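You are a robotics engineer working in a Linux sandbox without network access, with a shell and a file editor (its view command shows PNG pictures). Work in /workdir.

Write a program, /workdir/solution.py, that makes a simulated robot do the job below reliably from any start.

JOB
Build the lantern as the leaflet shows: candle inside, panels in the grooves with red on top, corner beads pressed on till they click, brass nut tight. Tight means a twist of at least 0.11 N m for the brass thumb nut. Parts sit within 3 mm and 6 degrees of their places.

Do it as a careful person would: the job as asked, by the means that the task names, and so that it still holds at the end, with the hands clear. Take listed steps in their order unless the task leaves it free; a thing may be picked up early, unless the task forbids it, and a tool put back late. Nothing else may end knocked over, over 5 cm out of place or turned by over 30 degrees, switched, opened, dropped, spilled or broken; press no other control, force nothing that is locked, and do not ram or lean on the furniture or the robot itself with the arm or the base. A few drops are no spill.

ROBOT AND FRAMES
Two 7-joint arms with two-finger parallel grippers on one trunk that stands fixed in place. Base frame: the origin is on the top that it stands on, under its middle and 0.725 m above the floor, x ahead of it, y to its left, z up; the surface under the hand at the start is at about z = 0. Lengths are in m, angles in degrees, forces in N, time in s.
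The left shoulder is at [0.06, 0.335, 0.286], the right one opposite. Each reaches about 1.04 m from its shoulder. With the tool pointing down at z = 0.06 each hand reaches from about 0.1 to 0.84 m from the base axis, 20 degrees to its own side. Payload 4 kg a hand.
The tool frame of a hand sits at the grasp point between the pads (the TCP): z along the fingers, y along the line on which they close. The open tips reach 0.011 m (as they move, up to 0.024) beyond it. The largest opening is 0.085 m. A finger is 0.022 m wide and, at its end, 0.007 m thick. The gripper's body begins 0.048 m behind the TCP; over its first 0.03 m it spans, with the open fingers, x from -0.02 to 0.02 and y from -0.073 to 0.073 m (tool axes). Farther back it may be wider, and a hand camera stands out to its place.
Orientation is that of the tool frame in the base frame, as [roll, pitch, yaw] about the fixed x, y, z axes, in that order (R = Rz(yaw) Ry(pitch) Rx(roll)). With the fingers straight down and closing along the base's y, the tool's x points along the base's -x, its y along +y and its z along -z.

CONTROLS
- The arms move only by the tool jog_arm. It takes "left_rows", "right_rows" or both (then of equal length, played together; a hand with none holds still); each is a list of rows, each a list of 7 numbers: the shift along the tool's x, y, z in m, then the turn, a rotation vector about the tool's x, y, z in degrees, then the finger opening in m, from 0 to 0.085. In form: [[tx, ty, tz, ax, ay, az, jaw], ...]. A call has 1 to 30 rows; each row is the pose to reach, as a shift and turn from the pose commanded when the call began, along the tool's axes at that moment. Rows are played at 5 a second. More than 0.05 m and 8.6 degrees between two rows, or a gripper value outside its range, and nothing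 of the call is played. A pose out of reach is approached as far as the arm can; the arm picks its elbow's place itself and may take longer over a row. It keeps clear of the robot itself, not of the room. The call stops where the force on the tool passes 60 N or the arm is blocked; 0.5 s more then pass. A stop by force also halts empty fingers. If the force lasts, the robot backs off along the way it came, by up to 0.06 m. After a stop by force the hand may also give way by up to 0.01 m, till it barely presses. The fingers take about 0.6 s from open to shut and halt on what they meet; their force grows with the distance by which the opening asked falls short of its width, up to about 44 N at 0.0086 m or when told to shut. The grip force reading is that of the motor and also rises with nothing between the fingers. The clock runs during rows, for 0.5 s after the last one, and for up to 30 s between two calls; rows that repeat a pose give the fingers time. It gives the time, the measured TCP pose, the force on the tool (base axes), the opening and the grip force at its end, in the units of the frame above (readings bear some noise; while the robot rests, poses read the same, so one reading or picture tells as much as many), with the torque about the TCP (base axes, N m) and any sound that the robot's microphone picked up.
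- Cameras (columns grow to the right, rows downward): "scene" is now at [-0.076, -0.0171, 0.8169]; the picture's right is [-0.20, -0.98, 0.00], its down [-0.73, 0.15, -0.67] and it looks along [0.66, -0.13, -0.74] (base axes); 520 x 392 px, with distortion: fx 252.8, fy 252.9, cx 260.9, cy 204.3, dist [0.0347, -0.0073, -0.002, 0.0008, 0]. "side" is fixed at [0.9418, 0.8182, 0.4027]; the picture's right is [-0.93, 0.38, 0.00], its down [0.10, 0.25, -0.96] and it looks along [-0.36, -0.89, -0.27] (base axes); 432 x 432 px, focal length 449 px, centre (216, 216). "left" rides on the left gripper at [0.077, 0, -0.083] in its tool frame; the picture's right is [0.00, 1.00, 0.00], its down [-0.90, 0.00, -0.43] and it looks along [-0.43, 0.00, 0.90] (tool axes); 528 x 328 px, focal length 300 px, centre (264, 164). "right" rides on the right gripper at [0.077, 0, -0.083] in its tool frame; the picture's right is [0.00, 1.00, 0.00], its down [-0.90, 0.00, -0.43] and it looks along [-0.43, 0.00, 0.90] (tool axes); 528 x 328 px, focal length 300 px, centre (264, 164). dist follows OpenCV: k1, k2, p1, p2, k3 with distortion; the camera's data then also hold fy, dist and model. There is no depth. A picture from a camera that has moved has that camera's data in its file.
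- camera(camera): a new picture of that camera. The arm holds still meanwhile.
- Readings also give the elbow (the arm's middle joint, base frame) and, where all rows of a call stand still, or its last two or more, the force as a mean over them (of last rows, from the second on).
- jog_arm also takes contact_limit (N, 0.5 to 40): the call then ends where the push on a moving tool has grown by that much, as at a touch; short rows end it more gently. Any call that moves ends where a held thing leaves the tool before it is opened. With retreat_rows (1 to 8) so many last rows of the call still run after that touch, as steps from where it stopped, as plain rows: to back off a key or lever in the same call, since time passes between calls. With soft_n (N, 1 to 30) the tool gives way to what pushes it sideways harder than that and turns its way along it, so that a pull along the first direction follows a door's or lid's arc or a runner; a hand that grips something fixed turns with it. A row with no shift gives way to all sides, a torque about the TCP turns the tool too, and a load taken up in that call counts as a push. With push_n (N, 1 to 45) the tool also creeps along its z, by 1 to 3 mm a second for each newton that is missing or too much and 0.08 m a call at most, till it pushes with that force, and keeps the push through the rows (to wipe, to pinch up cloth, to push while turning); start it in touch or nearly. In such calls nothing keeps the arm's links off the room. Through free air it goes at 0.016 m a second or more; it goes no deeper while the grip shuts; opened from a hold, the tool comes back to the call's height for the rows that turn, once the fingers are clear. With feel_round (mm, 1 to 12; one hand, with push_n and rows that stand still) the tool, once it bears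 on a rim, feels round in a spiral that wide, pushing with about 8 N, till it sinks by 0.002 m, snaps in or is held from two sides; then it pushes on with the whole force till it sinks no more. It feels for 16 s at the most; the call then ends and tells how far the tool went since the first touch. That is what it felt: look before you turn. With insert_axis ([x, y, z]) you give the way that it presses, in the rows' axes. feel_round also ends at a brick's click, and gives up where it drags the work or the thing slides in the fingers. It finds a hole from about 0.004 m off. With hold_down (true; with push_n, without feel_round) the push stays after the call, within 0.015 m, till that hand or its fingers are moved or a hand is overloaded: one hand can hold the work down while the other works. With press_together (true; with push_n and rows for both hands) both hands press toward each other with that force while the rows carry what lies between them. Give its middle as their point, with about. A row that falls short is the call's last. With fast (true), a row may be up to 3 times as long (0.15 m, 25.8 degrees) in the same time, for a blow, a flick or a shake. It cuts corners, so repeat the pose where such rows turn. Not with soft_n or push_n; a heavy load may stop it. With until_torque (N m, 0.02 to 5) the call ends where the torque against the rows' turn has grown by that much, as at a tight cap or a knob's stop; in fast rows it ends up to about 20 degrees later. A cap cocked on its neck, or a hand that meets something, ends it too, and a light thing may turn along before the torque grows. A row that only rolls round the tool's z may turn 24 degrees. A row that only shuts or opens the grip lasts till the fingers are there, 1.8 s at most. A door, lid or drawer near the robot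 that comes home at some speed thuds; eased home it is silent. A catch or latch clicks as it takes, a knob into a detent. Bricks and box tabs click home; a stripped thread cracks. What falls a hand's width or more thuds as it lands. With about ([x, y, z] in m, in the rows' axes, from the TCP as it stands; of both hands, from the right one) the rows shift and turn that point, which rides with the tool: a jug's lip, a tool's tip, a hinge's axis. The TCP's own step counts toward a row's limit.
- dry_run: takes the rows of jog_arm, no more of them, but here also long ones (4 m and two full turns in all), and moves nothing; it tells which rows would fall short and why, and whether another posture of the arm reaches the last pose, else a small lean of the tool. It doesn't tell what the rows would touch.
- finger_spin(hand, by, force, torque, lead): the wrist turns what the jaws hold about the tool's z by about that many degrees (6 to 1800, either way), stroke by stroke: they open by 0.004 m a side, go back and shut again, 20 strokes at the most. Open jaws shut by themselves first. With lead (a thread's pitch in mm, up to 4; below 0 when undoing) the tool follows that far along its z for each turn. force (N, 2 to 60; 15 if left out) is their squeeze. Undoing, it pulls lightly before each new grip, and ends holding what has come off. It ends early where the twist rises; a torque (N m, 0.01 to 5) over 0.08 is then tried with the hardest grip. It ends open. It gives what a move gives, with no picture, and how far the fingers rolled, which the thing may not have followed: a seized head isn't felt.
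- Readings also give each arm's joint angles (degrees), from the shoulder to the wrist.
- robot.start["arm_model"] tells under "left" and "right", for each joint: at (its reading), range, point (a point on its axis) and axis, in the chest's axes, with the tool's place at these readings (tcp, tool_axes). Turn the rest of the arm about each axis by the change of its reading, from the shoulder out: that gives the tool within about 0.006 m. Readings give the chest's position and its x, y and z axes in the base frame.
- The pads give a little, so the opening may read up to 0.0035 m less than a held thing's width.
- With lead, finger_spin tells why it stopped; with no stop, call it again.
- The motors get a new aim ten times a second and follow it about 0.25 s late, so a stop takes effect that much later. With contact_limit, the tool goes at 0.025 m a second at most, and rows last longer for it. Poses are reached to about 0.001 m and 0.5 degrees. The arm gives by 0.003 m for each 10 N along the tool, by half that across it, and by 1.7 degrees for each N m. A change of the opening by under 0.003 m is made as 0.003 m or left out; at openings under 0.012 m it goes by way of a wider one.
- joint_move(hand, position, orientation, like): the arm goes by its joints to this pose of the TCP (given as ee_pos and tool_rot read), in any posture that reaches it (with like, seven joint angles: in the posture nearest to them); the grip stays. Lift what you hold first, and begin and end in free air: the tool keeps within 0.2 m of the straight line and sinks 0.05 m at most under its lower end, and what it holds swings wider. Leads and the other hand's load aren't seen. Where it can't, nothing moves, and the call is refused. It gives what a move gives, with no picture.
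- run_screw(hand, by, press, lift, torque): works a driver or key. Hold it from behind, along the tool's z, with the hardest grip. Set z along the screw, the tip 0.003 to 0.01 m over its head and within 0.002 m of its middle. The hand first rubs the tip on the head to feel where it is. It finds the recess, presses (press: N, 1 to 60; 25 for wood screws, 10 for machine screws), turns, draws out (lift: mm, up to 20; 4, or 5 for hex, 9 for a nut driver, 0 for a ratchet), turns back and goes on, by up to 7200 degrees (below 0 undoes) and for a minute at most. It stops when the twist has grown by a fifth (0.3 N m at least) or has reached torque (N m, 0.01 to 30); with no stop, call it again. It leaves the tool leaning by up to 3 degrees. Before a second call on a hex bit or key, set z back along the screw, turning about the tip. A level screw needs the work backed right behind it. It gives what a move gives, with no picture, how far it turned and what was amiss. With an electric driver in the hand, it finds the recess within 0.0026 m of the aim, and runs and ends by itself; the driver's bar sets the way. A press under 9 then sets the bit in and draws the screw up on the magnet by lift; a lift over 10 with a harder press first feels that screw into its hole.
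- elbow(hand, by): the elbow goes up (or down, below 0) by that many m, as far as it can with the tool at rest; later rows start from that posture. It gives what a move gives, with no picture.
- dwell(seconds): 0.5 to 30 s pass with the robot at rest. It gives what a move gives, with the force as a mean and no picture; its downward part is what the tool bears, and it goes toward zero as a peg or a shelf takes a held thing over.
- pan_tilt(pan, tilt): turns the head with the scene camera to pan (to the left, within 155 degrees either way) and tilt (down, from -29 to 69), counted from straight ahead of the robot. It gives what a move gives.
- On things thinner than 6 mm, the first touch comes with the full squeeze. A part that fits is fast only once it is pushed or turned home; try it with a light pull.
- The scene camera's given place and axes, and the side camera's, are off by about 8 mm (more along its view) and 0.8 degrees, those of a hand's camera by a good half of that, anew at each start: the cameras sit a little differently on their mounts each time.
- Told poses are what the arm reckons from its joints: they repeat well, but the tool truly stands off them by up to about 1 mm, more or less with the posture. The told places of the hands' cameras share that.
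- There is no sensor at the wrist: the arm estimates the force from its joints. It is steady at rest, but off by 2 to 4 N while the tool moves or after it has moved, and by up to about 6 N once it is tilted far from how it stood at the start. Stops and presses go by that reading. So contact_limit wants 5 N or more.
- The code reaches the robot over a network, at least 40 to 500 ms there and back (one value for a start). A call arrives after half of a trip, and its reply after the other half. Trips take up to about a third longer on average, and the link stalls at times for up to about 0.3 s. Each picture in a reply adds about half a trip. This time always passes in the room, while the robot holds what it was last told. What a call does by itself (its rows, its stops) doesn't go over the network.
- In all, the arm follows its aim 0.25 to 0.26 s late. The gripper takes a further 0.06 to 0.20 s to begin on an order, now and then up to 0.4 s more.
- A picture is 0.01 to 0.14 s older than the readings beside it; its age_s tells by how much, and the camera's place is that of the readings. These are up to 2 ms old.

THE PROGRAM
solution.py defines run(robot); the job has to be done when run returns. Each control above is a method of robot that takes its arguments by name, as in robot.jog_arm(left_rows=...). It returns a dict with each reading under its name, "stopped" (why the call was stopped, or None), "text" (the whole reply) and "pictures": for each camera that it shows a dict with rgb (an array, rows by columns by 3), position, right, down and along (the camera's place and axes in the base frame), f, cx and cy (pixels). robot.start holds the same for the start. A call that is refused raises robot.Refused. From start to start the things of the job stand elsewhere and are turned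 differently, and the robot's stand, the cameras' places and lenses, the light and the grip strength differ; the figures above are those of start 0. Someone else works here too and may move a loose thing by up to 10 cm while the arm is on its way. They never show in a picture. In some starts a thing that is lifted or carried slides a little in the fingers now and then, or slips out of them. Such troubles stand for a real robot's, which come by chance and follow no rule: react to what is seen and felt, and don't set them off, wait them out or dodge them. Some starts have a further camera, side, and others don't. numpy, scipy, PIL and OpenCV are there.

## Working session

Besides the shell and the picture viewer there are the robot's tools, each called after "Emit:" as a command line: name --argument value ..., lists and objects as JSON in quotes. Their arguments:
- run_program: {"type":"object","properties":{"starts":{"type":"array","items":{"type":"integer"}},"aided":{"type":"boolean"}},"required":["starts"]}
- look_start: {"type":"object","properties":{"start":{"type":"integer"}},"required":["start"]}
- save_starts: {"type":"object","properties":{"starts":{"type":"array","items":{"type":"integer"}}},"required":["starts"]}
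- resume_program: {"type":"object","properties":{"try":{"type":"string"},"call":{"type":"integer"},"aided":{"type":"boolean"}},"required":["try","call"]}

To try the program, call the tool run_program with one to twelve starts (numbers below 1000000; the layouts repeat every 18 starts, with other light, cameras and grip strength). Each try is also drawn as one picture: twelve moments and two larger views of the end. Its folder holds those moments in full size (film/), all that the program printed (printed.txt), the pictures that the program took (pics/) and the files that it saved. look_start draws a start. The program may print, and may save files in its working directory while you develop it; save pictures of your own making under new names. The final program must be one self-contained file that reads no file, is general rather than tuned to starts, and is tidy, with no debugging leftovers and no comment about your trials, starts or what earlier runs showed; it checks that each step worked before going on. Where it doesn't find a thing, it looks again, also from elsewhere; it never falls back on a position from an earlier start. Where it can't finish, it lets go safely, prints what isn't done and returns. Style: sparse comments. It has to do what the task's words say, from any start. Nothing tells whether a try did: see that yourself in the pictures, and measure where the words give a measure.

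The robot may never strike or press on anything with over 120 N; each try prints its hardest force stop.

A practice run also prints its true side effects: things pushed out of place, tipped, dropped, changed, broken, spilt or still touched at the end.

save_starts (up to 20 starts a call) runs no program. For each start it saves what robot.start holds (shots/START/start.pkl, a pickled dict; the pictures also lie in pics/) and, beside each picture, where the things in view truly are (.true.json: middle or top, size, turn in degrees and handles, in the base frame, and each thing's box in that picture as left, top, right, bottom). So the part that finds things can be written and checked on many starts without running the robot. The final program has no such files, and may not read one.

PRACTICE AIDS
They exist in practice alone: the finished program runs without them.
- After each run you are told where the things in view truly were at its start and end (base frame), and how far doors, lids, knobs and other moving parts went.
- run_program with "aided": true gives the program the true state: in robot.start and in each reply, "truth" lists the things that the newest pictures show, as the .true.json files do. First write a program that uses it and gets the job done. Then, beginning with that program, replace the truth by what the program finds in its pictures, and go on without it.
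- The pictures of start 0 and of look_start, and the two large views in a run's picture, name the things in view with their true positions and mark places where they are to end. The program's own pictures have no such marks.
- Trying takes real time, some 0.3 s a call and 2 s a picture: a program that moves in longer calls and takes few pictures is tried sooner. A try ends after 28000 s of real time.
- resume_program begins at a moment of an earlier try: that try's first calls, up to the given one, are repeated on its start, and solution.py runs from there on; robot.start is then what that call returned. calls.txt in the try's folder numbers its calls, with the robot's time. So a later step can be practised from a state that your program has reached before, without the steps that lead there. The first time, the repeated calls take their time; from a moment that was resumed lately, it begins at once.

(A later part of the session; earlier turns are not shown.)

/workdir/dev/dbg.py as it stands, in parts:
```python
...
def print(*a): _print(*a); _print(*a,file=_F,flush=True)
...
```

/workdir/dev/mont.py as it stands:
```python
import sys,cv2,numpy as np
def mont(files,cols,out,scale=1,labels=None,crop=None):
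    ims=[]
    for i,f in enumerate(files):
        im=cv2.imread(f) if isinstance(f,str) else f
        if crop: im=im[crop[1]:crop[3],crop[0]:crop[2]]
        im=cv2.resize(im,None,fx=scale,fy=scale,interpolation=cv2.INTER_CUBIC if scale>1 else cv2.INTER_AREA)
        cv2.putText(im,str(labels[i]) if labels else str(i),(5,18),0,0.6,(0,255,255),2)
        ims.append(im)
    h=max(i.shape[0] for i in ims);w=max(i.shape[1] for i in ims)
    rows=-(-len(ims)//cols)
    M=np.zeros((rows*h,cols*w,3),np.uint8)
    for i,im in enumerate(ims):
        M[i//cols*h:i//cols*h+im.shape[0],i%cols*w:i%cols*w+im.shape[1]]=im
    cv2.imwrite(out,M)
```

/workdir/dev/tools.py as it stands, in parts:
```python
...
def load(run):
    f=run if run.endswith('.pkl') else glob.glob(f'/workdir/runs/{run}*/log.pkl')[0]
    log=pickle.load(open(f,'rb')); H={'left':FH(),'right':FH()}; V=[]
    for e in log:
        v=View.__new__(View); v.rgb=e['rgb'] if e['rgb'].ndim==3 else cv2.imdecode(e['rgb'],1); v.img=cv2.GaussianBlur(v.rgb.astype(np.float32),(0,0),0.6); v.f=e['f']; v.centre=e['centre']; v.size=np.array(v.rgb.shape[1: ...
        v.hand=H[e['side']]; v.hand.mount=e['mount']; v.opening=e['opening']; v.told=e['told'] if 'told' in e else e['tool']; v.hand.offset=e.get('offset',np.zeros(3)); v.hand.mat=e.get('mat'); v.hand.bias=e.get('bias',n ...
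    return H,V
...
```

```bash
cd /workdir && sed -n 310,600p src/60_job.py; cat dev/main.py dev/dbg.py dev/build.sh dev/mkx.sh dev/dropx.py dev/sumr.sh
```

```text
        slid = max(fits, key=lambda slid: fits[slid].quality - min(4 * np.hypot(*slid), 0.05))
        note("load", kind.name, *slid, fits[slid].x * 1e3, [round(f.quality, 2) for k, f in fits.items() if k[1] == slid[1]], fits[slid].count)
        if fits[slid].quality > 0.4:
            hand.held = held(fits[slid].x, slid)

    # ------------------------------------------------------------ handling

    def clear_of(self, thing, T, opening):
        """The tool pose drawn back till the fingertips are over the thing."""
        top = (apply(thing.T, thing.kind.shape.points) @ thing.way_out).max()
        tips = (apply(T, gripper(round(opening / MM)).solids[0]) @ thing.way_out).min()
        return pose(thing.way_out * (top + 0.012 - tips)) @ T

    def grip(self, thing, move, views):
        """Closes the fingers on the thing after a last look; tells whether it was still there."""
        kind, hand = thing.kind, move.hand
        above = self.clear_of(thing, move.start @ move.grasp, move.opening)
        self.travel(hand, hand.within_reach(above, thing.middle), move.opening)
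        seen = self.measure(thing, views + [hand.look()], anew=False)
        last = seen.fit.hits[-1]
        if last.sum() < 0.3 * len(last) - 2 or np.linalg.norm(seen.middle - thing.middle) > 2.5 * MM:
            return False
        if kind.sides:
            start = seen.T @ inv(thing.T) @ move.start
        else:
            start = pose(seen.middle - thing.middle) @ move.start
        grasp, thing.T = start @ move.grasp, seen.T
        if hand.move(pose(thing.way_out * 3 * MM) @ grasp, step=0.004, contact_limit=7):
            raise Trouble(f"the fingers met something at the {kind.name}")
        hand.go(grasp)
        hand.settle(grasp, Z * tip(kind.width))
        off = inv(hand.at) @ grasp
        hand.move(jaw=0)
        if abs(hand.opening - kind.width) > 2 * MM:
            raise Trouble(f"the {kind.name} is not gripped right")
        hand.load, hand.held = thing, shift(off[0, 3], 0, off[2, 3]) @ turn(Y, rotvec(off)[1]) @ inv(move.grasp)
        return True

    def lower(self, hand, target, step=MM, over=1.5 * MM):
        """Feels its way down to the target; returns how far above it the hand ends."""
        hand.move(shift(z=-over) @ target, step=step, contact_limit=6.5)
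        return hand.at[2, 3] - target[2, 3]

    def slot_panel(self, hand, goal):
        """Stands the panel on the posts' tops to level it in the fingers. Then one bottom corner goes into its
        groove and guides the other into the opposite one. Tells whether the panel went in."""
        perch = goal @ shift(0, 6.2 * MM, PANEL.stroke) @ inv(hand.held)
        hand.go(hand.within_reach(shift(z=(hand.aim - perch)[2, 3]) @ perch, apply(goal, Z * PANEL.stroke)))
        left = self.lower(hand, perch, 1.5 * MM, 0.008)
        note("perch", left * 1e3)
        if left < -6 * MM:
            return False
        hand.held = hand.held @ shift(z=-left)
        tool = lambda x, z, roll: (goal @ shift(0.0465 + x * MM, 0, PANEL.stroke + z * MM) @ turn(Y, roll)
                                   @ shift(-0.0465) @ inv(hand.held))
        hand.go(shift(z=0.005) @ hand.aim, tool(-1.7, 4, 4))
        hand.settle(tool(-1.7, 4, 4), hand.held[:3, 3])
        way = (-1.7, -3.3, 4), (1.1, -3.3, 4), (1.1, -3.5, 2.7), (1.1, -4, 1.5), (1.1, -5, 0.7), (1.1, -6, 0), (0, -10, 0)
        if not hand.move(*(tool(*corner) for corner in way), step=MM, contact_limit=6.5):
            hand.move(tool(0, -104, 0), step=0.004, contact_limit=8)
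        left = hand.at[2, 3] - tool(0, -110, 0)[2, 3]
        if left < 0.008:
            left = self.lower(hand, tool(0, -110, 0))
        note("left", "panel", left * 1e3)
        return left < PANEL.rest

    def feel_for_hole(self, hand, goal, missed):
        """Lowers the load lightly at one likely spot after another; tells whether it went in."""
        kind = hand.load.kind
        self.measure_load(hand)
        for _ in range(6 if missed else 2):
            target = pose(likeliest(hand.knack * (kind is POST), missed, kind)) @ goal @ inv(hand.held)
            above = shift(z=kind.stroke + 3 * MM) @ target
            if hand.move(above, step=0.004, contact_limit=6.5):
                return False
            hand.settle(above, hand.held[:3, 3], min(1.2 * kind.play, 0.65 * MM))
            left = self.lower(hand, target, over=0.005)
            if left < -0.004:
                raise Trouble(f"nothing bears the {kind.name} at its place")
            spot = (apply(hand.at, hand.held[:3, 3]) - goal[:3, 3]) * (1, 1, 0)
            note("left", kind.name, spot[:2] * 1e3, left * 1e3)
            if left < kind.rest:
                hand.knack += 0.6 * (spot - hand.knack) * (kind is POST)
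                return True
            missed.append(spot + Z * left)
            hand.go(shift(z=max(kind.stroke + 3 * MM - left, 2.5 * MM)) @ hand.aim, step=0.004)
        return False

    def insert(self, hand, goal):
        kind, missed = hand.load.kind, []
        self.travel(hand, shift(z=kind.stroke + 0.011 + kind.slack) @ goal @ inv(hand.held))
        for _ in range(9 if kind is POST else 3):
            if self.slot_panel(hand, goal) if kind is PANEL else self.feel_for_hole(hand, goal, missed):
                return
            hand.go(shift(z=max(goal[2, 3] + kind.stroke - (hand.aim @ hand.held)[2, 3], 0) + 0.01) @ hand.aim, step=0.01)
        raise Trouble(f"the {kind.name} does not go into its place")

    def press(self, hand, bead, goal, yaw):
        """Presses on a bead with the shut fingertips till it clicks, making up for the arm's sideways give."""
        top = goal[:3, 3] + Z * 0.02
        target = hand.within_reach(down(top + Z * tip(0), yaw), top)
        self.travel(hand, shift(z=0.012) @ target, 0)
        hand.settle(shift(z=0.012) @ target, Z * tip(0))
        hand.clicks = 0
        left = self.lower(hand, target, 1.5 * MM)
        for _ in range(12):
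            if hand.clicks or hand.force[2] > 34 or not -0.003 < left < 0.008:
                break
            drift = (apply(hand.at, Z * tip(0)) - top) * (1, 1, 0)
            hand.move(pose(-drift - 2 * MM * Z) @ hand.aim, step=2.5 * MM)
            left = hand.at[2, 3] - target[2, 3]
        note("pressed", hand.clicks, left * 1e3, hand.force)
        hand.go(shift(z=0.015) @ target, step=0.005)
        bead.fast, bead.presses = hand.clicks > 0, bead.presses + 1

    def tighten(self, hand, goal):
        """Spins the nut down, going back onto its axis between the calls; tells whether it is tight."""
        seat = goal[:3, 3] + Z * hand.held[2, 3]
        hand.load, left = None, hand.at[2, 3] - seat[2]
        for _ in range(7):
            stopped = hand.order("finger_spin", hand=hand.side, by=720, force=15, torque=TWIST, lead=PITCH / MM)
            hand.aim, left = hand.at.copy(), max(left - PITCH * hand.reply["fingers rolled"] / 360, 0)
            centred = down(seat + Z * left, yaw_of(hand.at @ FLIP) + 40 * bool(stopped))
            hand.go(centred, jaw=NUT.width + 0.014)
            hand.settle(centred, np.zeros(3))
            if stopped and self.try_twist(hand) > TWIST - 0.03:
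                return True
        return False

    def try_twist(self, hand):
        """Turns the nut on with a firm grip; returns the twist that it held against."""
        idle, opening = hand.twist, hand.jaw
        hand.move(jaw=0, rest=2)
        for _ in range(10):
            hand.move(hand.aim @ turn(Z, 2), rest=2)
            if hand.twist - idle > TWIST:
                break
        firm = hand.twist
        hand.move(jaw=opening, rest=2)
        note("twist", idle, firm, hand.twist)
        return firm - max(idle, hand.twist)

    def set_down(self, hand, place):
        kind = hand.load.kind
        self.travel(hand, shift(z=0.022 + kind.slack) @ place @ inv(hand.held))
        if kind is not PANEL:
            self.measure_load(hand)
        above = shift(z=0.015) @ place @ inv(hand.held)
        if not hand.move(above, step=0.004, contact_limit=6.5):
            hand.settle(above, hand.held[:3, 3])
            self.lower(hand, place @ inv(hand.held), 2 * MM, 0.5 * MM)

    def release(self, hand, thing, opening):
        hand.load, thing.T = None, hand.at @ hand.held
        hand.move(jaw=opening, rest=1)
        T = self.clear_of(thing, hand.aim, opening)
        hand.go(hand.within_reach(T, apply(T, Z * tip(opening))), step=0.015)

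    def carry(self, thing, move, fit):
        """Takes the gripped thing to the move's end, fits it there if asked, and lets go."""
        kind, hand = thing.kind, move.hand
        note("move", kind.name, hand.side, move.final, fit, round(move.cost, 1))
        if fit and kind is NUT and on_its_way(thing, move.goal):
            self.lower(hand, move.goal @ inv(hand.held))
        else:
            hand.go(pose(thing.way_out * 0.028) @ hand.aim, step=0.01)
            (self.insert if fit else self.set_down)(hand, move.goal)
        if fit and kind is NUT:
            thing.fast = self.tighten(hand, move.goal)
        self.release(hand, thing, move.opening)
        if fit:
            thing.T = move.goal
        if fit and kind is BEAD:
            thing.presses = 0
            self.press(hand, thing, move.goal, yaw_of(hand.aim @ FLIP))

    def recover(self):
        """Gets the hand empty and clear; a load goes back to where it was taken."""
        hand = self.active
        try:
            if hand.load:
                hand.move(shift(z=hand.load.kind.stroke + 0.011) @ hand.aim, step=0.01)
                self.set_down(hand, hand.load.T)
        except Trouble:
            if hand.load:
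                self.lower(hand, shift(z=-hand.aim[2, 3]) @ hand.aim, 0.004)
        if hand.load:
            self.release(hand, hand.load, hand.load.kind.width + 0.012)
        else:
            hand.move(jaw=min(hand.opening + 0.012, 0.085), rest=1)
            hand.move(shift(z=0.05) @ hand.aim, step=0.015)

    # ------------------------------------------------------------ the steps

    def nearest(self, kind, goal):
        if not any(thing.kind is kind for thing in self.loose):
            self.search_table()
        things = [thing for thing in self.loose if thing.kind is kind]
        if not things:
            raise Stuck(f"no {kind.name} was found")
        return min(things, key=lambda thing: (thing.blocked, gap(thing.T, goal)))

    def advance(self, thing, goal, fit):
        """Looks at a part and tells whether it is in its place; if not, moves it on."""
        kind, hand, yaw = thing.kind, self.active, yaw_of(self.active.aim @ FLIP)
        arrived = in_place if fit else lambda thing, goal: gap(thing.T, goal) < 0.015 and tilt_of(thing.T) < 10
        there = arrived(thing, goal)
        first = None if there else route(self.room(thing), self.hands, thing, goal)
        if first:
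            hand, yaw = first.hand, yaw_of(first.start @ first.grasp @ FLIP)
        views = self.look_round(hand, thing, yaw)
        seen = self.measure(thing, views, anew=not there)
        if seen.score < 0.45:
            thing.lost_at = thing.middle
            raise Trouble(f"the {kind.name} is not where it was")
        thing.T = seen.T
        clicked = kind is BEAD and thing.fast and gap(thing.T, goal) < 5 * MM
        if clicked or arrived(thing, goal) and (thing.fast or not fit or kind not in (BEAD, NUT)):
            note("placed", kind.name, (seen.T - goal)[:3, 3] * 1e3, misfit(thing, goal)[0] * 1e3, misfit(thing, goal)[1])
            return True
        if there and fit and not arrived(thing, goal):
            raise Trouble(f"the {kind.name} does not sit right")
        if thing.fast:
            raise Stuck(f"the {kind.name} is fast but not in its place")
        if fit and kind is BEAD and on_its_way(thing, goal) and thing.presses < 3:
            self.press(hand, thing, goal, yaw)
            return False
        move = route(self.room(thing), [hand], thing, goal) or route(self.room(thing), self.hands, thing, goal)
        thing.blocked = move is None
        if thing.blocked:
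            raise Trouble(f"no grasp reaches the {kind.name}")
        try:
            if move.hand is hand and self.grip(thing, move, views):
                self.carry(thing, move, fit and move.final)
        except Trouble:
            hand.shunned += [move.start @ move.grasp, move.goal @ move.grasp] * (thing.lost_at is None)
            raise
        return False

    def work(self, steps):
        """Does the steps in their order; each is done once its part is seen in its place."""
        while steps:
            step = steps[0]
            step.tries += 1
            if step.tries > 16:
                raise Stuck(f"the {step.kind.name} could not be put in its place")
            try:
                goal = self.base @ step.place
                if self.troubled:
                    self.recover()
                    self.review(step)
                    self.troubled = False
                elif step.aside:
                    if step.aside not in self.loose or self.advance(step.aside, goal, fit=False):
                        steps.pop(0)
                elif self.advance(thing := self.nearest(step.kind, goal), goal, fit=True):
                    thing.T = goal
                    self.loose.remove(thing)
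                    self.placed.append(thing)
                    steps.pop(0)
            except Trouble as trouble:
                print(f"{trouble}; looking again")
                self.troubled = True

    def make_room(self):
        """Moves small parts away from where the lantern would later be in the hand's way."""
        lantern = [Thing(step.kind, self.base @ step.place) for step in self.todo if step.kind in (POST, PANEL, FRAME)]
        for thing in [thing for thing in self.loose if thing.kind in (BEAD, ROOF, NUT)]:
            later = Room(self.mat, self.others(thing) + lantern)
            now, then = (plan(room, self.hands, thing.kind, thing.T, thing.T, SLANTED) for room in (self.room(thing), later))
            if now and (then is None or then.cost > now.cost + 2.5):
                for spot in later.free_spots(thing.middle, thing.kind.radius)[:1]:
                    self.work([Step(thing.kind, inv(self.base) @ resting(thing.kind, spot), aside=thing)])

    def build(self):
        self.prepare()
        self.make_room()
        self.work(self.todo)

    def finish(self):
        try:
            if self.active.load:
                self.recover()
            self.park(self.active)
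        except Trouble as trouble:
            print(trouble)
        if self.todo:
            print("not done:", ", ".join(step.kind.name for step in self.todo))


def run(robot):
    job = Job(robot)
    try:
        job.build()
    except (Trouble, Stuck) as trouble:
        print(trouble)
    job.finish()

import pickle as _pk, sys as _sys
np.set_printoptions(precision=1,suppress=True,linewidth=200)
LOG=[]; _F=open('trace.txt','w'); _N=[0]; _JOB=[]
_print=print
def print(*a): _print(*a); _print(*a,file=_F,flush=True)
def note(*a): _print(f"#{_N[0]} v{len(LOG)-1}",*[round(float(x),3) if isinstance(x,float) else [round(float(q),2) for q in x] if isinstance(x,list) else x for x in a],file=_F,flush=True)
def _swivel(r,side):
    S=np.array([.06,.335*(1 if side=='left' else -1),.286]); T=pose(r[side+'_ee_pos'],Rotation.from_euler('xyz',r[side+'_tool_rot'],degrees=True).as_matrix())
    l=unit(apply(T,-WRIST*Z)-S); e=np.array(r[side+'_elbow'])-S; up=unit(Z-l*l[2]); return np.degrees(np.arctan2(e@np.cross(up,l),e@up))
def _brief(r,side):
    known=('hardest','stops so','t:','left_','right_','chest','head','left joints','right joints')
    extra=[l for l in r['text'].split('\n') if not l.startswith(known)]; extra=[l.split('; the commanded')[0].replace('the force on the tool changed by as much as was asked','touch') for l in extra]
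    return f"t{r['t']} {side[0]} at {np.round(np.array(r[side+'_ee_pos'])*1e3,1).tolist()} {r[side+'_tool_rot']} F{r[side+'_contact_force']} o{r[side+'_opening']*1e3:.1f} j{np.round(r[side+'_joint angles'][4:]).astype(int).tolist()} sw{_swivel(r,side):.0f} ez{r[side+'_elbow'][2]:.2f} {extra or ''}".replace(', ',',')
class _Robot:
    def __init__(s,r): s.r=r; s.start=r.start; s.Refused=r.Refused
    def __getattr__(s,n):
        def f(**k):
            o=getattr(s.r,n)(**k); _N[0]+=1
            if n!='camera':
                side=k.get('hand') or ('left' if 'left_rows' in k else 'right'); rows=k.get(side+'_rows',())
                _print(f'  .{_N[0]}',n if n!='jog_arm' else len(rows),_brief(o,side),{a:b for a,b in k.items() if 'rows' not in a} or '',file=_F,flush=True)
            return o
        return f
_look=Hand.look
def _l(self,*a,**k):
    v=_look(self,*a,**k); j=_JOB[0] if _JOB else None
    LOG.append(dict(side=self.side,rgb=v.rgb,told=v.told,offset=self.offset.copy(),bias=self.bias.copy(),opening=v.opening,f=v.f,centre=v.centre,mount=self.mount.copy(),t=self.reply['t'],at=self.at.copy(),mat=self.mat,call=_N[0],
        held=(self.load.kind.name,self.held.copy()) if self.load else None,base=j and j.base,
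        things=j and [(t.kind.name,t.T.copy(),g) for g,l in (('fixed',j.fixed),('loose',j.loose),('placed',j.placed)) for t in l]))
    return v
Hand.look=_l
_init=Job.__init__
def _i(s,r): _init(s,r); _JOB.append(s)
Job.__init__=_i
_run=run
def run(robot):
    try: _run(_Robot(robot))
    finally:
        for e in LOG: e['rgb']=cv2.imencode('.png',e['rgb'])[1]
        _pk.dump(LOG,open('log.pkl','wb'))
#!/bin/bash
# build.sh main.py [nodebug]
cd /workdir; cat src/[1-8]*.py $1 > solution.py; [ -z "$2" ] && cat dev/dbg.py >> solution.py; python3 -m py_compile solution.py
#!/bin/bash
# mkx.sh RUN VIEW DROPS [code]
cd /workdir/dev; python3 resume.py $1 $2 "${4:-pass}"; sed "s/@DROPS@/$3/" dropx.py >> rmain.py; [ -n "$5" ] && cat $5 >> rmain.py; cd ..; dev/build.sh dev/rmain.py

DROPS=list(@DROPS@)
_play=Hand.play; _ins=Job.insert; _cnt=[None]
def _p(self,poses,jaw,**o):
    if _cnt[0] is not None and self.load:
        k=_cnt[0]
        if k>=len(poses): _cnt[0]-=len(poses)
        else:
            _cnt[0]=None
            rows=[[*map(float,(inv(self.aim)@T)[:3,3]),*map(float,rotvec(inv(self.aim)@T)),float(jaw if i<k else self.load.kind.width+0.006)] for i,T in enumerate(poses[:k+4])]
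            self.order("jog_arm",**{self.side+"_rows":rows}); self.aim=self.at.copy(); self.jaw=rows[-1][6]
            self.load.lost_at,self.load=self.at[:3,3],None
            raise Trouble("dropped on purpose")
    return _play(self,poses,jaw,**o)
def _i2(self,hand,goal):
    if DROPS: _cnt[0]=DROPS.pop(0)
    return _ins(self,hand,goal)
Hand.play=_p; Job.insert=_i2
#!/bin/bash
for r in "$@"; do echo "== $r"; grep -v "^  \." $r/trace.txt | awk '
$3=="cal"{print "cal",$4,$5,$6,$7,$8,$9,$10,$11; next}
$3=="move"{printf "\n %s %s %s%s:", $1,$4,substr($5,1,1),($6=="True"||$7=="True")?"":"*"; next}
$3=="left"{printf " %.1f", $NF; next}
$3=="perch"{printf " p%.1f", $NF; next}
$3=="load"{ if ($5!="0.0" && $6!="0.0") printf " slid%s", ($4=="top")?$6:$5; next}
$3=="pressed"{printf " click%s/%.1f/%s", $4,$5,$NF; next}
$3=="twist"{printf " tw%s/%s/%s", $4,$5,$6; next}
$3=="placed"{n=split($0,a,/[][]/); printf " => [%s] %.1f", a[4], $NF; next}
$3=="seen"{next}
{printf "\n%s", substr($0,1,110)}'; echo; echo "elbow calls: $(grep -c ' elbow ' $r/trace.txt) leant: $(grep -c leant $r/trace.txt) min ez: $(grep -o 'ez0\.[0-9]*' $r/trace.txt | sort | head -1) max sw: $(grep -o ' sw-\?[0-9]*' $r/trace.txt | tr -d ' sw-' | sort -n | tail -1)"; done
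```

```bash
cd /workdir && ls runs | tail -12; cat runs/024_start85/trace.txt | cut -c1-330; cat runs/024_start85/printed.txt
```

```text
021_start60
021_start61
021_start62
021_start64
022_start54
023_start57
024_start79
024_start83
024_start84
024_start85
024_start86
024_start88
  .1 elbow t3.4 l at [465.3,280.9,271.4] [-180.0,0.0,-180.0] F[-0.1,1.5,0.2] o85.3 j[6,69,171] sw3 ez0.69 ['left hand out of reach,approached as far as the arm can: row 1'] {'hand': 'left', 'by': 0.3}
  .2 11 t6.4 l at [479.9,371.6,329.6] [-179.9,-0.1,-106.4] F[0.0,0.6,0.1] o85.3 j[10,81,105] sw10 ez0.69  
  .3 9 t8.9 l at [493.8,460.4,329.4] [179.8,0.1,-32.4] F[-0.8,1.5,0.3] o85.3 j[13,83,40] sw13 ez0.68  
  .4 4 t10.5 l at [499.8,500.1,329.8] [179.8,0.1,0.1] F[-0.6,1.7,0.7] o85.3 j[12,84,14] sw12 ez0.67  
  .5 10 t13.2 r at [473.3,-286.3,323.2] [-180.0,-8.4,108.0] F[-0.1,-0.3,-0.4] o85.3 j[2,81,100] sw-13 ez0.68  
  .6 10 t16.0 r at [530.6,-375.6,313.7] [-179.8,-16.2,35.9] F[-1.5,0.4,0.3] o85.3 j[-8,64,50] sw-6 ez0.69  
  .7 5 t17.8 r at [560.2,-419.9,309.9] [-179.9,-19.9,0.0] F[-1.1,-0.4,-0.7] o85.3 j[-3,54,13] sw-3 ez0.69  
  .9 6 t20.2 r at [560.1,-199.0,309.3] [179.8,-19.9,0.2] F[-0.6,-0.7,0.2] o85.3 j[12,55,-25] sw-4 ez0.69  
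  .11 6 t22.6 r at [560.6,20.7,309.8] [179.9,-20.2,0.0] F[-0.9,-0.5,0.5] o85.3 j[22,68,-51] sw-9 ez0.64  
  .13 7 t26.0 r at [565.7,30.0,172.3] [-179.9,0.0,35.7] F[0.6,-1.4,1.0] o85.3 j[18,77,-10] sw-20 ez0.55  
  .15 10 t29.2 r at [526.3,28.7,192.1] [-179.8,-18.0,-24.5] F[-0.8,1.1,-1.3] o85.3 j[20,61,-80] sw-1 ez0.61  
  .17 11 t32.5 r at [553.1,-9.5,160.2] [-180.0,10.1,-84.3] F[-0.5,0.2,-0.2] o85.3 j[-11,61,-107] sw-1 ez0.60  
  .19 8 t35.2 r at [608.2,-22.4,208.5] [-175.6,9.3,-23.2] F[0.7,0.0,-1.0] o85.3 j[0,86,-51] sw-12 ez0.54  
  .21 11 t38.6 r at [574.7,-15.4,179.5] [-178.5,-7.7,49.5] F[0.5,-0.4,0.3] o85.3 j[17,63,8] sw-21 ez0.59  
  .22 elbow t39.9 r at [574.4,-15.3,178.9] [-178.3,-7.5,49.3] F[0.9,-0.6,0.3] o85.3 j[15,63,9] sw-18 ez0.59 ['right hand out of reach,approached as far as the arm can: row 1'] {'hand': 'right', 'by': 0.3}
  .23 7 t42.1 r at [553.5,-9.9,160.5] [179.9,-18.0,95.9] F[-0.7,-0.3,0.7] o85.3 j[14,56,58] sw-30 ez0.57  
  .25 elbow t44.4 r at [553.1,-9.8,160.1] [-179.9,-18.1,95.8] F[-1.2,0.2,0.1] o85.3 j[-9,56,74] sw-11 ez0.60 ['right hand out of reach,approached as far as the arm can: row 1'] {'hand': 'right', 'by': 0.3}
  .26 10 t47.1 r at [525.7,30.1,190.8] [179.8,0.0,156.1] F[0.3,-0.1,-0.1] o85.3 j[15,74,109] sw-16 ez0.59  
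  .28 10 t50.3 r at [543.5,62.5,159.8] [179.0,14.6,95.7] F[-0.2,-0.5,-0.8] o85.3 j[13,89,49] sw-3 ez0.51  
#29 v9 cal right 0.89 10 [548.6  14.3  24.8] -0.183 [ 2.   4.5 -1.5  8.   6.8 -7.7] [0.5 0.6 0.9]
  .30 14 t54.7 r at [506.6,-343.9,328.9] [177.7,2.7,27.1] F[-0.5,0.4,-0.3] o85.3 j[-2,83,31] sw6 ez0.68  
  .31 4 t57.0 r at [500.5,-499.1,329.5] [180.0,-0.2,0.3] F[0.1,-0.6,-0.6] o85.3 j[-10,84,30] sw11 ez0.67  
  .32 3 t58.4 l at [559.7,460.0,310.0] [-179.9,-19.7,-0.1] F[-0.4,-0.1,-0.1] o85.3 j[7,55,12] sw10 ez0.69  
  .34 6 t60.7 l at [559.4,259.7,309.9] [-179.8,-19.8,-0.1] F[0.6,1.0,0.4] o85.3 j[20,55,-24] sw12 ez0.69  
  .36 6 t63.3 l at [560.6,59.7,310.3] [180.0,-19.8,-0.1] F[-0.5,0.6,-0.2] o85.3 j[51,75,-63] sw38 ez0.63  
  .38 elbow t64.7 l at [560.8,60.4,310.5] [180.0,-19.9,-0.1] F[-0.7,0.5,-0.2] o85.3 j[51,75,-63] sw38 ez0.63 ['left hand out of reach,approached as far as the arm can: row 1'] {'hand': 'left', 'by': 0.3}
  .39 7 t66.5 l at [562.6,33.2,241.2] [179.7,-10.2,-16.5] F[-0.4,0.8,-0.5] o85.3 j[71,92,-56] sw75 ez0.49 ['left hand out of reach,approached as far as the arm can: row 4 (row 4: joint 1 at its end (1 is at the shoulder); short by 0.012 m and 3.0 degrees)'] 
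the left arm did not get there (out of reach)
  .40 elbow t67.8 l at [562.6,33.1,242.0] [179.8,-10.3,-16.5] F[0.2,1.4,-0.6] o85.3 j[64,86,-53] sw65 ez0.53 ['left hand out of reach,approached as far as the arm can: row 1'] {'hand': 'left', 'by': 0.3}
  .41 13 t68.9 l at [562.1,34.3,264.1] [179.6,-10.2,-16.5] F[-0.3,-1.2,-0.2] o85.3 j[65,91,-53] sw69 ez0.52 ['left hand out of reach,approached as far as the arm can: row 1 (row 1: joint 1 at its end (1 is at the shoulder); short by 0.022 m and 0.0 degrees)'] 
the left arm did not get there (out of reach)
not done: candle, post, post, post, post, panel, panel, panel, panel, top frame, bead, bead, bead, bead, roof, nut
the left arm did not get there (out of reach)
the left arm did not get there (out of reach)
not done: candle, post, post, post, post, panel, panel, panel, panel, top frame, bead, bead, bead, bead, roof, nut
```

```bash
cd /workdir && grep -h " cal " runs/02[0-4]*/trace.txt | cut -c1-220; head -40 runs/024_start79/trace.txt | cut -c1-200
```

```text
#27 v9 cal right 0.89 7 [549.9 -85.6  25. ] -0.052 [-1.2 -2.1 -2.3  0.6 -0.2 -1.2] [0.6 0.1 1.3]
#52 v19 cal left 0.821 7 [549.8 -85.3  24.5] -0.248 [ 2.  -6.5 -2.9  4.   3.8 -4.1] [-0.6  0.2 -0.7]
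#28 v9 cal right 0.897 7 [550.2 -35.8  24.9] 0.147 [-0.7  1.4 -2.4  4.6  3.  -4.5] [0.5 0.  0.9]
#52 v19 cal left 0.876 7 [550.1 -34.9  25.2] -0.453 [ 6.   0.7 11.6  1.3 -4.7 -0.8] [-0.4 -0.5 -0.4]
#29 v9 cal right 0.833 7 [549.9  14.7  24.9] 0.479 [-5.9  0.   7.7 -8.4  3.1 -0.2] [0.1 0.6 1.3]
#53 v19 cal left 0.856 7 [550.7  13.8  24.6] 0.521 [  0.6  -0.6  -0.7   0.9   5.5 -12.7] [ 0.5 -0.6 -0.9]
#28 v9 cal right 0.823 7 [550.4 -84.7  24.3] -0.131 [ 5.  -3.3  0.6  4.5  8.1  4.8] [0.4 0.2 0.9]
#53 v19 cal left 0.85 7 [550.  -84.7  24.6] 0.7 [-2.4 -1.5 -8.2  6.1  2.3 -3.7] [-0.4 -0.4 -0.5]
#31 v9 cal right 0.851 7 [501.3  14.5  23.5] -0.409 [-3.3  0.1  5.1  3.5  3.4  6.4] [ 0.5 -0.   1.2]
#55 v19 cal left 0.914 7 [500.3  14.8  25.1] -0.665 [  0.5  -2.8  -0.    9.6 -11.7   2. ] [-0.6  0.2 -0.5]
#27 v9 cal right 0.896 7 [550.1  15.1  24.7] -0.629 [ 1.3  2.4 -7.3 -8.6 -4.3  1.3] [-0.1  0.2  1. ]
#51 v19 cal left 0.866 7 [550.2  15.   24.6] -0.223 [-1.5  0.8  3.1  7.2  2.6 -4.7] [ 0.2 -0.8 -0.5]
#29 v9 cal right 0.873 7 [550.3 -85.5  24.8] 0.279 [-5.   2.  -1.2  0.7  7.9  2.3] [-0.1 -0.4  1.3]
#54 v19 cal left 0.879 7 [550.3 -86.2  24.6] -0.032 [-3.8 -2.2 -1.3  3.8 -3.7  0.4] [ 0.6  0.3 -0.7]
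#27 v9 cal right 0.851 7 [550.   14.9  24.8] 0.218 [ 1.9  3.9  5.6  4.8 12.4  1.9] [ 0.4 -0.3  0.8]
#51 v19 cal left 0.893 7 [549.8  14.8  24.9] -0.253 [ 4.  -2.5  0.2  1.6 -7.3  9.5] [ 0.   0.8 -0.5]
#28 v9 cal right 0.893 7 [550.2 -84.7  24.6] -0.285 [ 2.6 -1.7 -1.3  7.2 -5.6  0.5] [0.4 0.4 1.3]
#52 v19 cal left 0.809 7 [549.8 -84.8  25.3] 0.032 [-0.6  3.3 11.1 -3.6 -0.1  2.8] [-0.7 -0.2 -0.4]
#29 v9 cal right 0.894 7 [550.4  14.8  24.8] -0.003 [ 1.  -5.7  3.2  7.3 -7.  -1.7] [-0.  -0.5  1.3]
#53 v19 cal left 0.889 7 [550.4  15.   25.1] -0.079 [-1.1 -4.7 -3.7  2.   5.8  7.5] [ 0.3  0.5 -0.5]
#28 v9 cal right 0.895 10 [550.9  14.8  23.8] 0.164 [-1.  -4.4  0.1  5.7 -4.3  1.6] [-0.2  0.5  0.9]
#52 v19 cal left 0.845 10 [550.4  13.7  27. ] -0.166 [ -0.5  -3.5 -15.4  -7.3  -2.9  -5.9] [ 1.2 -0.1  4.5]
#27 v9 cal right 0.877 10 [549.6  15.6  24.8] 0.167 [-3.6  1.  -2.2 -0.9  8.1 -0.5] [ 0.1 -0.3  1.2]
#51 v19 cal left 0.856 10 [549.7  15.   24.5] 0.068 [-2.2  0.9  1.7 -2.4 -4.3 -2.8] [ 0.5  0.7 -0.6]
#29 v9 cal right 0.87 10 [549.1 -84.8  24.9] 0.128 [-1.9  1.2  0.   4.3 -0.3 -5.1] [0.4 0.2 0.9]
#53 v19 cal left 0.846 10 [550.  -84.8  24.8] -0.004 [-0.2  0.3 -1.4 -0.4 -2.8 -7.1] [-0.2 -0.1 -0.3]
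#29 v9 cal right 0.89 10 [548.6  14.3  24.8] -0.183 [ 2.   4.5 -1.5  8.   6.8 -7.7] [0.5 0.6 0.9]
#28 v9 cal right 0.897 10 [550.  -34.9  24.6] 0.092 [ 3.5 -2.  -1.7  2.8  3.9 -1.1] [0.3 0.2 1. ]
#52 v19 cal left 0.91 10 [549.  -35.2  24.9] -0.177 [-5.1 -2.8 -5.5  2.7 -8.2  3.2] [-0.2 -0.6 -0.3]
#28 v9 cal right 0.907 10 [550.1  15.3  24.7] 0.09 [-3.   2.3 -0.5 -4.5 -3.2 -1.3] [ 0.5 -0.6  1.2]
#52 v19 cal left 0.915 10 [550.2  15.3  25. ] -0.092 [-0.9 -0.3  3.6  4.   4.1 10.6] [ 0.   0.8 -0.7]
  .1 10 t2.7 l at [440.4,339.3,330.0] [179.9,0.1,-106.4] F[-1.2,-0.7,-1.0] o85.1 j[6,79,102] sw8 ez0.70  
  .2 9 t5.4 l at [482.0,450.0,330.0] [179.9,-0.1,-32.9] F[-1.7,-1.2,-0.6] o85.1 j[4,82,46] sw5 ez0.69  
  .3 4 t7.0 l at [500.0,500.6,330.6] [179.8,0.0,0.1] F[0.0,-1.5,-0.9] o85.1 j[1,84,20] sw2 ez0.68  
  .4 elbow t9.3 r at [501.3,-211.1,290.2] [-180.0,0.1,-180.0] F[-0.3,0.1,-1.0] o85.1 j[7,76,159] sw-9 ez0.68 ['right hand out of reach,approached as far as the arm can: row 1'] {'hand': 'right', 'by':
  .5 11 t12.4 r at [524.4,-294.7,321.7] [179.9,-7.9,108.1] F[-0.3,0.6,0.6] o85.1 j[-7,84,109] sw-2 ez0.67  
  .6 10 t15.4 r at [548.3,-378.3,314.2] [-179.8,-16.1,36.1] F[-0.1,0.3,-0.7] o85.1 j[-18,67,58] sw4 ez0.69  
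  .7 5 t17.2 r at [560.3,-420.3,309.7] [-180.0,-20.3,-0.1] F[-0.3,-1.7,1.0] o85.1 j[-13,54,22] sw6 ez0.69  
  .9 6 t19.8 r at [560.0,-199.0,309.9] [179.9,-20.0,-0.1] F[-2.3,-0.3,0.3] o85.1 j[2,54,-16] sw5 ez0.69  
  .11 6 t22.5 r at [559.7,20.1,309.3] [179.9,-20.0,0.0] F[-0.6,-1.5,-1.3] o85.1 j[5,66,-39] sw8 ez0.64  
  .13 7 t26.1 r at [558.9,23.4,173.1] [179.9,0.2,35.9] F[0.5,0.3,0.6] o85.1 j[0,74,1] sw-1 ez0.57  
  .15 10 t29.7 r at [519.9,22.9,192.0] [-180.0,-18.1,-24.4] F[-2.2,0.4,0.7] o85.1 j[2,58,-67] sw15 ez0.61  
  .17 11 t33.2 r at [547.0,-16.3,159.4] [179.9,10.0,-84.4] F[-0.9,0.5,0.2] o85.1 j[-29,64,-95] sw16 ez0.60  
  .19 8 t36.1 r at [604.4,-27.1,208.6] [-176.7,9.9,-23.7] F[-0.8,0.4,0.2] o85.1 j[-18,89,-44] sw7 ez0.55  
  .21 11 t39.7 r at [570.5,-21.0,180.7] [-178.6,-6.3,45.5] F[-1.4,1.1,0.8] o85.1 j[-3,62,17] sw-1 ez0.60  
  .22 8 t42.2 r at [546.2,-16.5,159.5] [179.8,-18.0,95.8] F[-1.0,0.0,-1.1] o85.1 j[-3,54,70] sw-16 ez0.60  
  .24 10 t45.5 r at [518.7,23.0,191.7] [-179.8,0.1,155.5] F[-0.9,-0.3,0.1] o85.1 j[20,74,105] sw-22 ez0.59  
  .26 elbow t47.4 r at [519.2,23.6,191.3] [-179.9,0.1,155.4] F[-0.8,-0.3,0.7] o85.1 j[14,73,109] sw-15 ez0.59 ['right hand out of reach,approached as far as the arm can: row 1'] {'hand': 'right', 'by'
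  .27 10 t50.3 r at [538.6,56.8,159.2] [-179.9,15.2,95.6] F[-0.6,-1.8,-1.2] o85.1 j[12,90,50] sw-2 ez0.51  
#28 v9 cal right 0.895 10 [550.9  14.8  23.8] 0.164 [-1.  -4.4  0.1  5.7 -4.3  1.6] [-0.2  0.5  0.9]
  .29 14 t55.4 r at [506.0,-344.0,330.2] [178.1,3.0,27.3] F[-0.8,0.5,0.8] o85.1 j[-2,84,32] sw6 ez0.68  
  .30 4 t57.2 r at [500.2,-499.5,329.7] [179.9,0.1,-0.2] F[-0.8,1.6,0.6] o85.1 j[-10,84,30] sw12 ez0.67  
  .31 3 t58.8 l at [560.4,459.2,310.4] [179.8,-20.0,0.1] F[0.6,-2.1,0.3] o85.1 j[-5,55,20] sw3 ez0.69  
  .33 6 t61.3 l at [559.7,259.7,309.9] [179.9,-19.9,0.1] F[-1.1,-1.0,-0.7] o85.1 j[8,53,-15] sw4 ez0.69  
  .35 6 t64.7 l at [559.7,60.9,311.1] [179.8,-20.0,0.1] F[-1.5,-1.5,-2.1] o85.1 j[20,62,-44] sw8 ez0.67  
  .37 7 t67.4 l at [567.3,5.2,174.0] [180.0,-0.3,-33.1] F[-1.1,-1.6,-0.6] o85.1 j[17,73,-10] sw18 ez0.57  
  .39 10 t71.5 l at [527.3,2.9,191.1] [-179.9,-17.9,26.7] F[0.0,0.6,-0.3] o85.1 j[20,59,-80] sw1 ez0.62  
  .41 11 t75.1 l at [552.4,42.8,160.0] [179.9,10.1,86.8] F[-1.4,-1.3,-0.9] o85.1 j[-12,59,-106] sw-0 ez0.61  
  .43 8 t78.1 l at [615.1,53.6,208.3] [177.9,11.1,26.4] F[-0.1,0.6,0.2] o85.1 j[-2,90,-51] sw10 ez0.54  
  .45 11 t81.6 l at [579.1,47.7,179.9] [179.5,-6.1,-43.0] F[0.0,-1.3,0.1] o85.1 j[16,63,4] sw18 ez0.60  
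  .46 8 t84.0 l at [552.0,43.4,160.4] [-179.9,-17.8,-93.3] F[-1.2,-0.9,-0.8] o85.1 j[18,55,55] sw33 ez0.58  
  .48 elbow t86.7 l at [552.5,43.6,160.0] [-180.0,-17.8,-93.1] F[0.0,-0.4,0.0] o85.1 j[-9,54,75] sw10 ez0.61 ['left hand out of reach,approached as far as the arm can: row 1'] {'hand': 'left', 'by': 0
  .49 10 t89.6 l at [526.8,2.3,191.3] [179.9,0.1,-153.2] F[-1.9,-0.2,-0.5] o85.1 j[15,72,108] sw16 ez0.60  
  .51 10 t92.9 l at [548.1,-30.2,159.6] [-180.0,15.0,-93.1] F[-0.6,-0.5,-1.4] o85.1 j[13,88,49] sw3 ez0.52  
#52 v19 cal left 0.845 10 [550.4  13.7  27. ] -0.166 [ -0.5  -3.5 -15.4  -7.3  -2.9  -5.9] [ 1.2 -0.1  4.5]
  .53 10 t112.7 l at [606.5,211.5,194.1] [179.8,-0.1,-30.1] F[-0.8,-2.1,-0.2] o85.1 j[-6,70,22] sw-5 ez0.61  
  .55 9 t116.6 l at [599.5,238.5,194.5] [179.8,-0.1,43.4] F[-1.1,-1.6,0.1] o85.1 j[-18,70,-40] sw-17 ez0.61  
  .56 2 t117.8 l at [598.2,243.1,194.6] [-180.0,0.0,59.8] F[-1.3,-1.1,-0.4] o85.1 j[-20,71,-54] sw-20 ez0.61  
#57 v21 seen candle 0.87 [586.4 224.3  30.5] 0.0 [0.94, 0.92]
  .58 9 t124.3 l at [584.3,223.3,107.2] [-179.9,-8.1,15.0] F[0.2,-2.0,-0.4] o51.2 j[-13,43,-17] sw-12 ez0.61  
#59 v22 seen candle 0.8 [586.6 224.3  30.4] 0.0 [0.91, 0.89, 0.71]
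```

```bash
cd /workdir/dev && cat tools.py | head -60; python3 - <<'E'
import pickle,numpy as np
np.set_printoptions(precision=1,suppress=True,linewidth=200)
for r in ('024_start79','024_start83'):
    L=pickle.load(open(f'../runs/{r}/log.pkl','rb'))
    print(r)
    for i,e in enumerate(L[:34]):
        d=(e['at'][:3,3]+e['bias']-e['told'][:3,3])*1e3
        R=e['at'][:3,:3].T@e['told'][:3,:3]
        print(i,e['side'],e['at'][:3,3]*1e3,d, np.degrees(np.arccos(min(1,(np.trace(R)-1)/2))).round(2))
E
```

```text
import sys,glob,pickle,os
sys.path.insert(0,'/workdir/dev')
from mont import mont
for _f in sorted(glob.glob('/workdir/src/[1-8]*.py')): exec(compile(open(_f).read(),_f,'exec'))
np.set_printoptions(precision=2,suppress=True,linewidth=200)
class FH:
    def __init__(s): s.offset=np.zeros(3); s.bias=np.zeros(3); s.mount=MOUNT.copy(); s.opening=0.085
def load_old(f):
    H={'left':FH(),'right':FH()}; log=pickle.load(open(f,'rb')); V=[]
    for h in H:
        d=[e['o'][h+'_ee_pos']-View(e['cam'],H[h]).tool[:3,3] for e in log if e['side']==h]
        if d: H[h].offset=np.mean(d,0)
    for e in log:
        h=H[e['side']]; h.opening=e['o'][e['side']+'_opening']; v=View(e['cam'],h); v.tag=e['tag']; v.side=e['side']; V.append(v)
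    return H,V
def draw(view,terms,s=3,crop=None,pad=25,col=(0,255,0)):
    im=cv2.resize(view.rgb[:,:,::-1],None,fx=s,fy=s,interpolation=cv2.INTER_CUBIC); U=[]
    for t in terms:
        sh,T=t[:2]
        P,N,rim=outline(view,sh,T,spacing=3); P=P[view.shows(apply(T,P),t[2] if len(t)>2 else ())]; uv=view.project(apply(T,P)); U.append(uv)
        for q in uv: cv2.circle(im,tuple(np.round(((q+.5)*s-.5)*16).astype(int)),14,col,-1,cv2.LINE_AA,4)
    if crop=='auto':
        U=np.vstack(U); crop=(*np.maximum(U.min(0)-pad,0).astype(int),*(U.max(0)+pad).astype(int)) if len(U) else None
    if crop is not None: im=im[crop[1]*s:crop[3]*s,crop[0]*s:crop[2]*s]
    return np.ascontiguousarray(im)
def scan(make,p,terms,keys,step=0.3,reach=2,rounds=3):
    """coordinate fit of shape parameters; terms(shape)->[(view,shape,T,others)]"""
    def cost(q):
        sh=make(q); c=[];w=[]
        for v,s,T,o in terms(sh):
            P,N,rim=outline(v,s,T,spacing=2); k=v.shows(apply(T,P),o); P,N,rim=P[k],N[k],rim[k]; uv=v.project(apply(T,P))
            off,tr=find_edges(v,s,uv,N,rim,reach); c.append(tr*np.exp(-.5*(off/.8)**2))
        c=np.concatenate(c); return c.mean()
    for r in range(rounds):
        for k in keys:
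            ds=np.array([-2,-1,0,1,2])*step; cs=[cost({**p,k:p[k]+d}) for d in ds]
            a=np.polyfit(ds,cs,2); d=np.clip(-a[1]/2/a[0],ds[0],ds[-1]) if a[0]<0 else ds[np.argmax(cs)]
            p[k]=round(float(p[k]+d),2)
    return cost(p)
def load(run):
    f=run if run.endswith('.pkl') else glob.glob(f'/workdir/runs/{run}*/log.pkl')[0]
    log=pickle.load(open(f,'rb')); H={'left':FH(),'right':FH()}; V=[]
    for e in log:
        v=View.__new__(View); v.rgb=e['rgb'] if e['rgb'].ndim==3 else cv2.imdecode(e['rgb'],1); v.img=cv2.GaussianBlur(v.rgb.astype(np.float32),(0,0),0.6); v.f=e['f']; v.centre=e['centre']; v.size=np.array(v.rgb.shape[1::-1])
        v.hand=H[e['side']]; v.hand.mount=e['mount']; v.opening=e['opening']; v.told=e['told'] if 'told' in e else e['tool']; v.hand.offset=e.get('offset',np.zeros(3)); v.hand.mat=e.get('mat'); v.hand.bias=e.get('bias',np.zeros(3)); v.side=e['side']; v.t=e['t']; v.e=e; V.append(v)
    return H,V
def bgr(v): return v.rgb[:,:,::-1].copy()
def note(*a): print(*a)
KINDS={k.name:k for k in KIT}; KINDS['base']=BASE
def things_at(v):
    out=[]
    for n,T,g in v.e['things']:
        k=KINDS.get(n) or (RACKS[POST] if T[0,3]>v.e['base'][0,3] else RACKS[PANEL]); t=Thing(k,T); t.group=g; out.append(t)
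    return out
024_start79
0 right [ 560.3 -420.3  309.7] [-0.   0.2  1. ] 0.18
1 right [ 560.  -199.   309.9] [-0.3  0.8  1. ] 0.12
2 right [559.7  20.1 309.3] [-0.1 -0.   0.8] 0.07
3 right [558.9  23.4 173.1] [-0.2  0.8  1.2] 0.22
4 right [519.9  22.9 192. ] [-0.5  0.7  1.1] 0.2
5 right [547.  -16.3 159.4] [-0.2  0.4  0.7] 0.11
6 right [604.4 -27.1 208.6] [-0.1  0.3  0.7] 0.17
7 right [546.2 -16.5 159.5] [-0.4  0.9  0.6] 0.2
8 right [518.7  23.  191.7] [-1.  -0.3  1.4] 0.18
9 right [538.6  56.8 159.2] [-0.   0.6  0.2] 0.2
10 left [560.4 459.2 310.4] [ 1.  -0.6  4.6] 0.13
11 left [559.7 259.7 309.9] [ 0.7 -0.3  4.2] 0.23
12 left [559.7  60.9 311.1] [ 0.8 -0.4  4.7] 0.13
13 left [567.3   5.2 174. ] [ 2.7 -1.8  4.9] 0.27
14 left [527.3   2.9 191.1] [0.9 0.  4.6] 0.15
15 left [552.4  42.8 160. ] [0.4 2.6 3.5] 0.19
16 left [615.1  53.6 208.3] [3.1 0.8 4.3] 0.14
17 left [552.   43.4 160.4] [-0.2 -1.4  4.9] 0.12
18 left [526.8   2.3 191.3] [-1.7 -1.4  4.3] 0.14
19 left [548.1 -30.2 159.6] [-0.  -4.2  3.3] 0.19
20 left [606.7 212.1 192.1] [ 2.2 -1.9  4.4] 0.09
21 left [598.4 243.7 192.6] [1.3 1.6 3.9] 0.13
22 left [584.5 223.9 105.2] [2.1 0.1 4.7] 0.12
23 left [548.4  15.7 112.6] [ 1.5 -1.3  4.3] 0.05
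24 left [535.8   9.5 113.6] [ 2.5 -0.   4.4] 0.15
25 left [546.3  28.7 113.8] [ 0.4 -2.6  4.3] 0.12
26 left [550.6 -75.7 310.3] [ 0.8 -0.3  4.2] 0.25
27 left [429.5  14.4 310.3] [-0.4 -0.4  4.8] 0.14
28 left [550.1 103.5 310.3] [ 1.  -0.4  4.4] 0.13
29 left [539.7   3.3 116. ] [2.  1.5 3.9] 0.18
30 left [540.1  25.5 116.4] [ 1.2 -2.6  4.2] 0.13
31 left [551.2 -75.7 310.1] [ 1.5 -0.   3.6] 0.29
32 left [430.6  14.5 310.7] [ 0.3 -0.   4.5] 0.14
33 left [549.8 103.2 310.1] [ 0.6 -0.5  4.6] 0.07
024_start83
0 right [ 559.5 -420.7  309.8] [ 0.  -0.3  1.2] 0.2
1 right [ 559.9 -199.6  310.1] [-0.1 -0.6  1. ] 0.13
2 right [560.2  20.6 310.3] [ 0.6 -0.5  1.8] 0.17
3 right [566.5  25.2 172.9] [ 0.2 -0.1  1.1] 0.15
4 right [527.2  24.7 191.5] [ 0.  -0.7  0.2] 0.07
5 right [554.1 -13.7 160.3] [-0.2 -0.2  1. ] 0.11
6 right [611.6 -26.1 209.9] [ 0.5 -0.2  2.1] 0.16
7 right [554.3 -15.4 161.1] [-0.1  0.   1.3] 0.16
8 right [526.7  25.1 191.4] [-0.1 -0.   0.9] 0.09
9 right [545.3  56.9 160.2] [-0.1 -0.1  1.1] 0.16
10 left [560.1 460.  310.2] [ 0.5  0.7 -1. ] 0.13
11 left [560.3 260.3 309.9] [ 0.7  0.8 -0.6] 0.1
12 left [559.8  60.6 310.2] [ 0.8  1.1 -0.4] 0.15
13 left [566.    5.7 172.9] [0.6 0.6 0. ] 0.14
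14 left [526.8   4.1 191.2] [ 0.8  0.8 -0.5] 0.1
15 left [551.6  44.5 159.1] [ 0.3  0.8 -1.1] 0.12
16 left [613.8  53.8 208.2] [ 0.2  0.1 -0.2] 0.14
17 left [551.6  44.4 159.5] [ 0.4  0.5 -0.9] 0.18
18 left [525.9   3.  191.4] [ 0.2  0.3 -0.1] 0.14
19 left [547.3 -29.3 159.6] [ 0.5  0.5 -0.3] 0.1
20 left [549.1 166.2 153.1] [ 0.6  0.6 -0.5] 0.1
21 left [556.4 174.3 153.4] [ 0.7  0.4 -0.4] 0.12
22 left [548.8 176.  103.1] [ 0.8  0.9 -0.6] 0.17
23 left [549.6  14.9 105.1] [ 0.9  0.6 -0.6] 0.1
24 left [534.8  10.2 113.5] [ 0.5  0.6 -0.5] 0.1
25 left [546.2  29.4 113.7] [ 0.5  0.2 -0.2] 0.19
26 left [628.5 210.8 177.4] [ 0.6  0.8 -0.2] 0.1
27 left [639.5 210.6 176.5] [-0.1  0.6 -1.1] 0.11
28 left [634.8 204.3 193. ] [ 0.3  0.3 -0.6] 0.05
29 left [601.9  66.3 170.8] [ 0.7  0.1 -0.5] 0.05
30 left [590.   79.4 160. ] [ 0.7  1.1 -0.6] 0.07
31 left [590.1  57.  160.1] [ 1.2  0.7 -0.5] 0.11
32 left [628.  271.5 177.6] [ 0.4  0.5 -0.2] 0.09
33 left [639.6 271.4 176.8] [ 0.5  0.5 -0.3] 0.13
```

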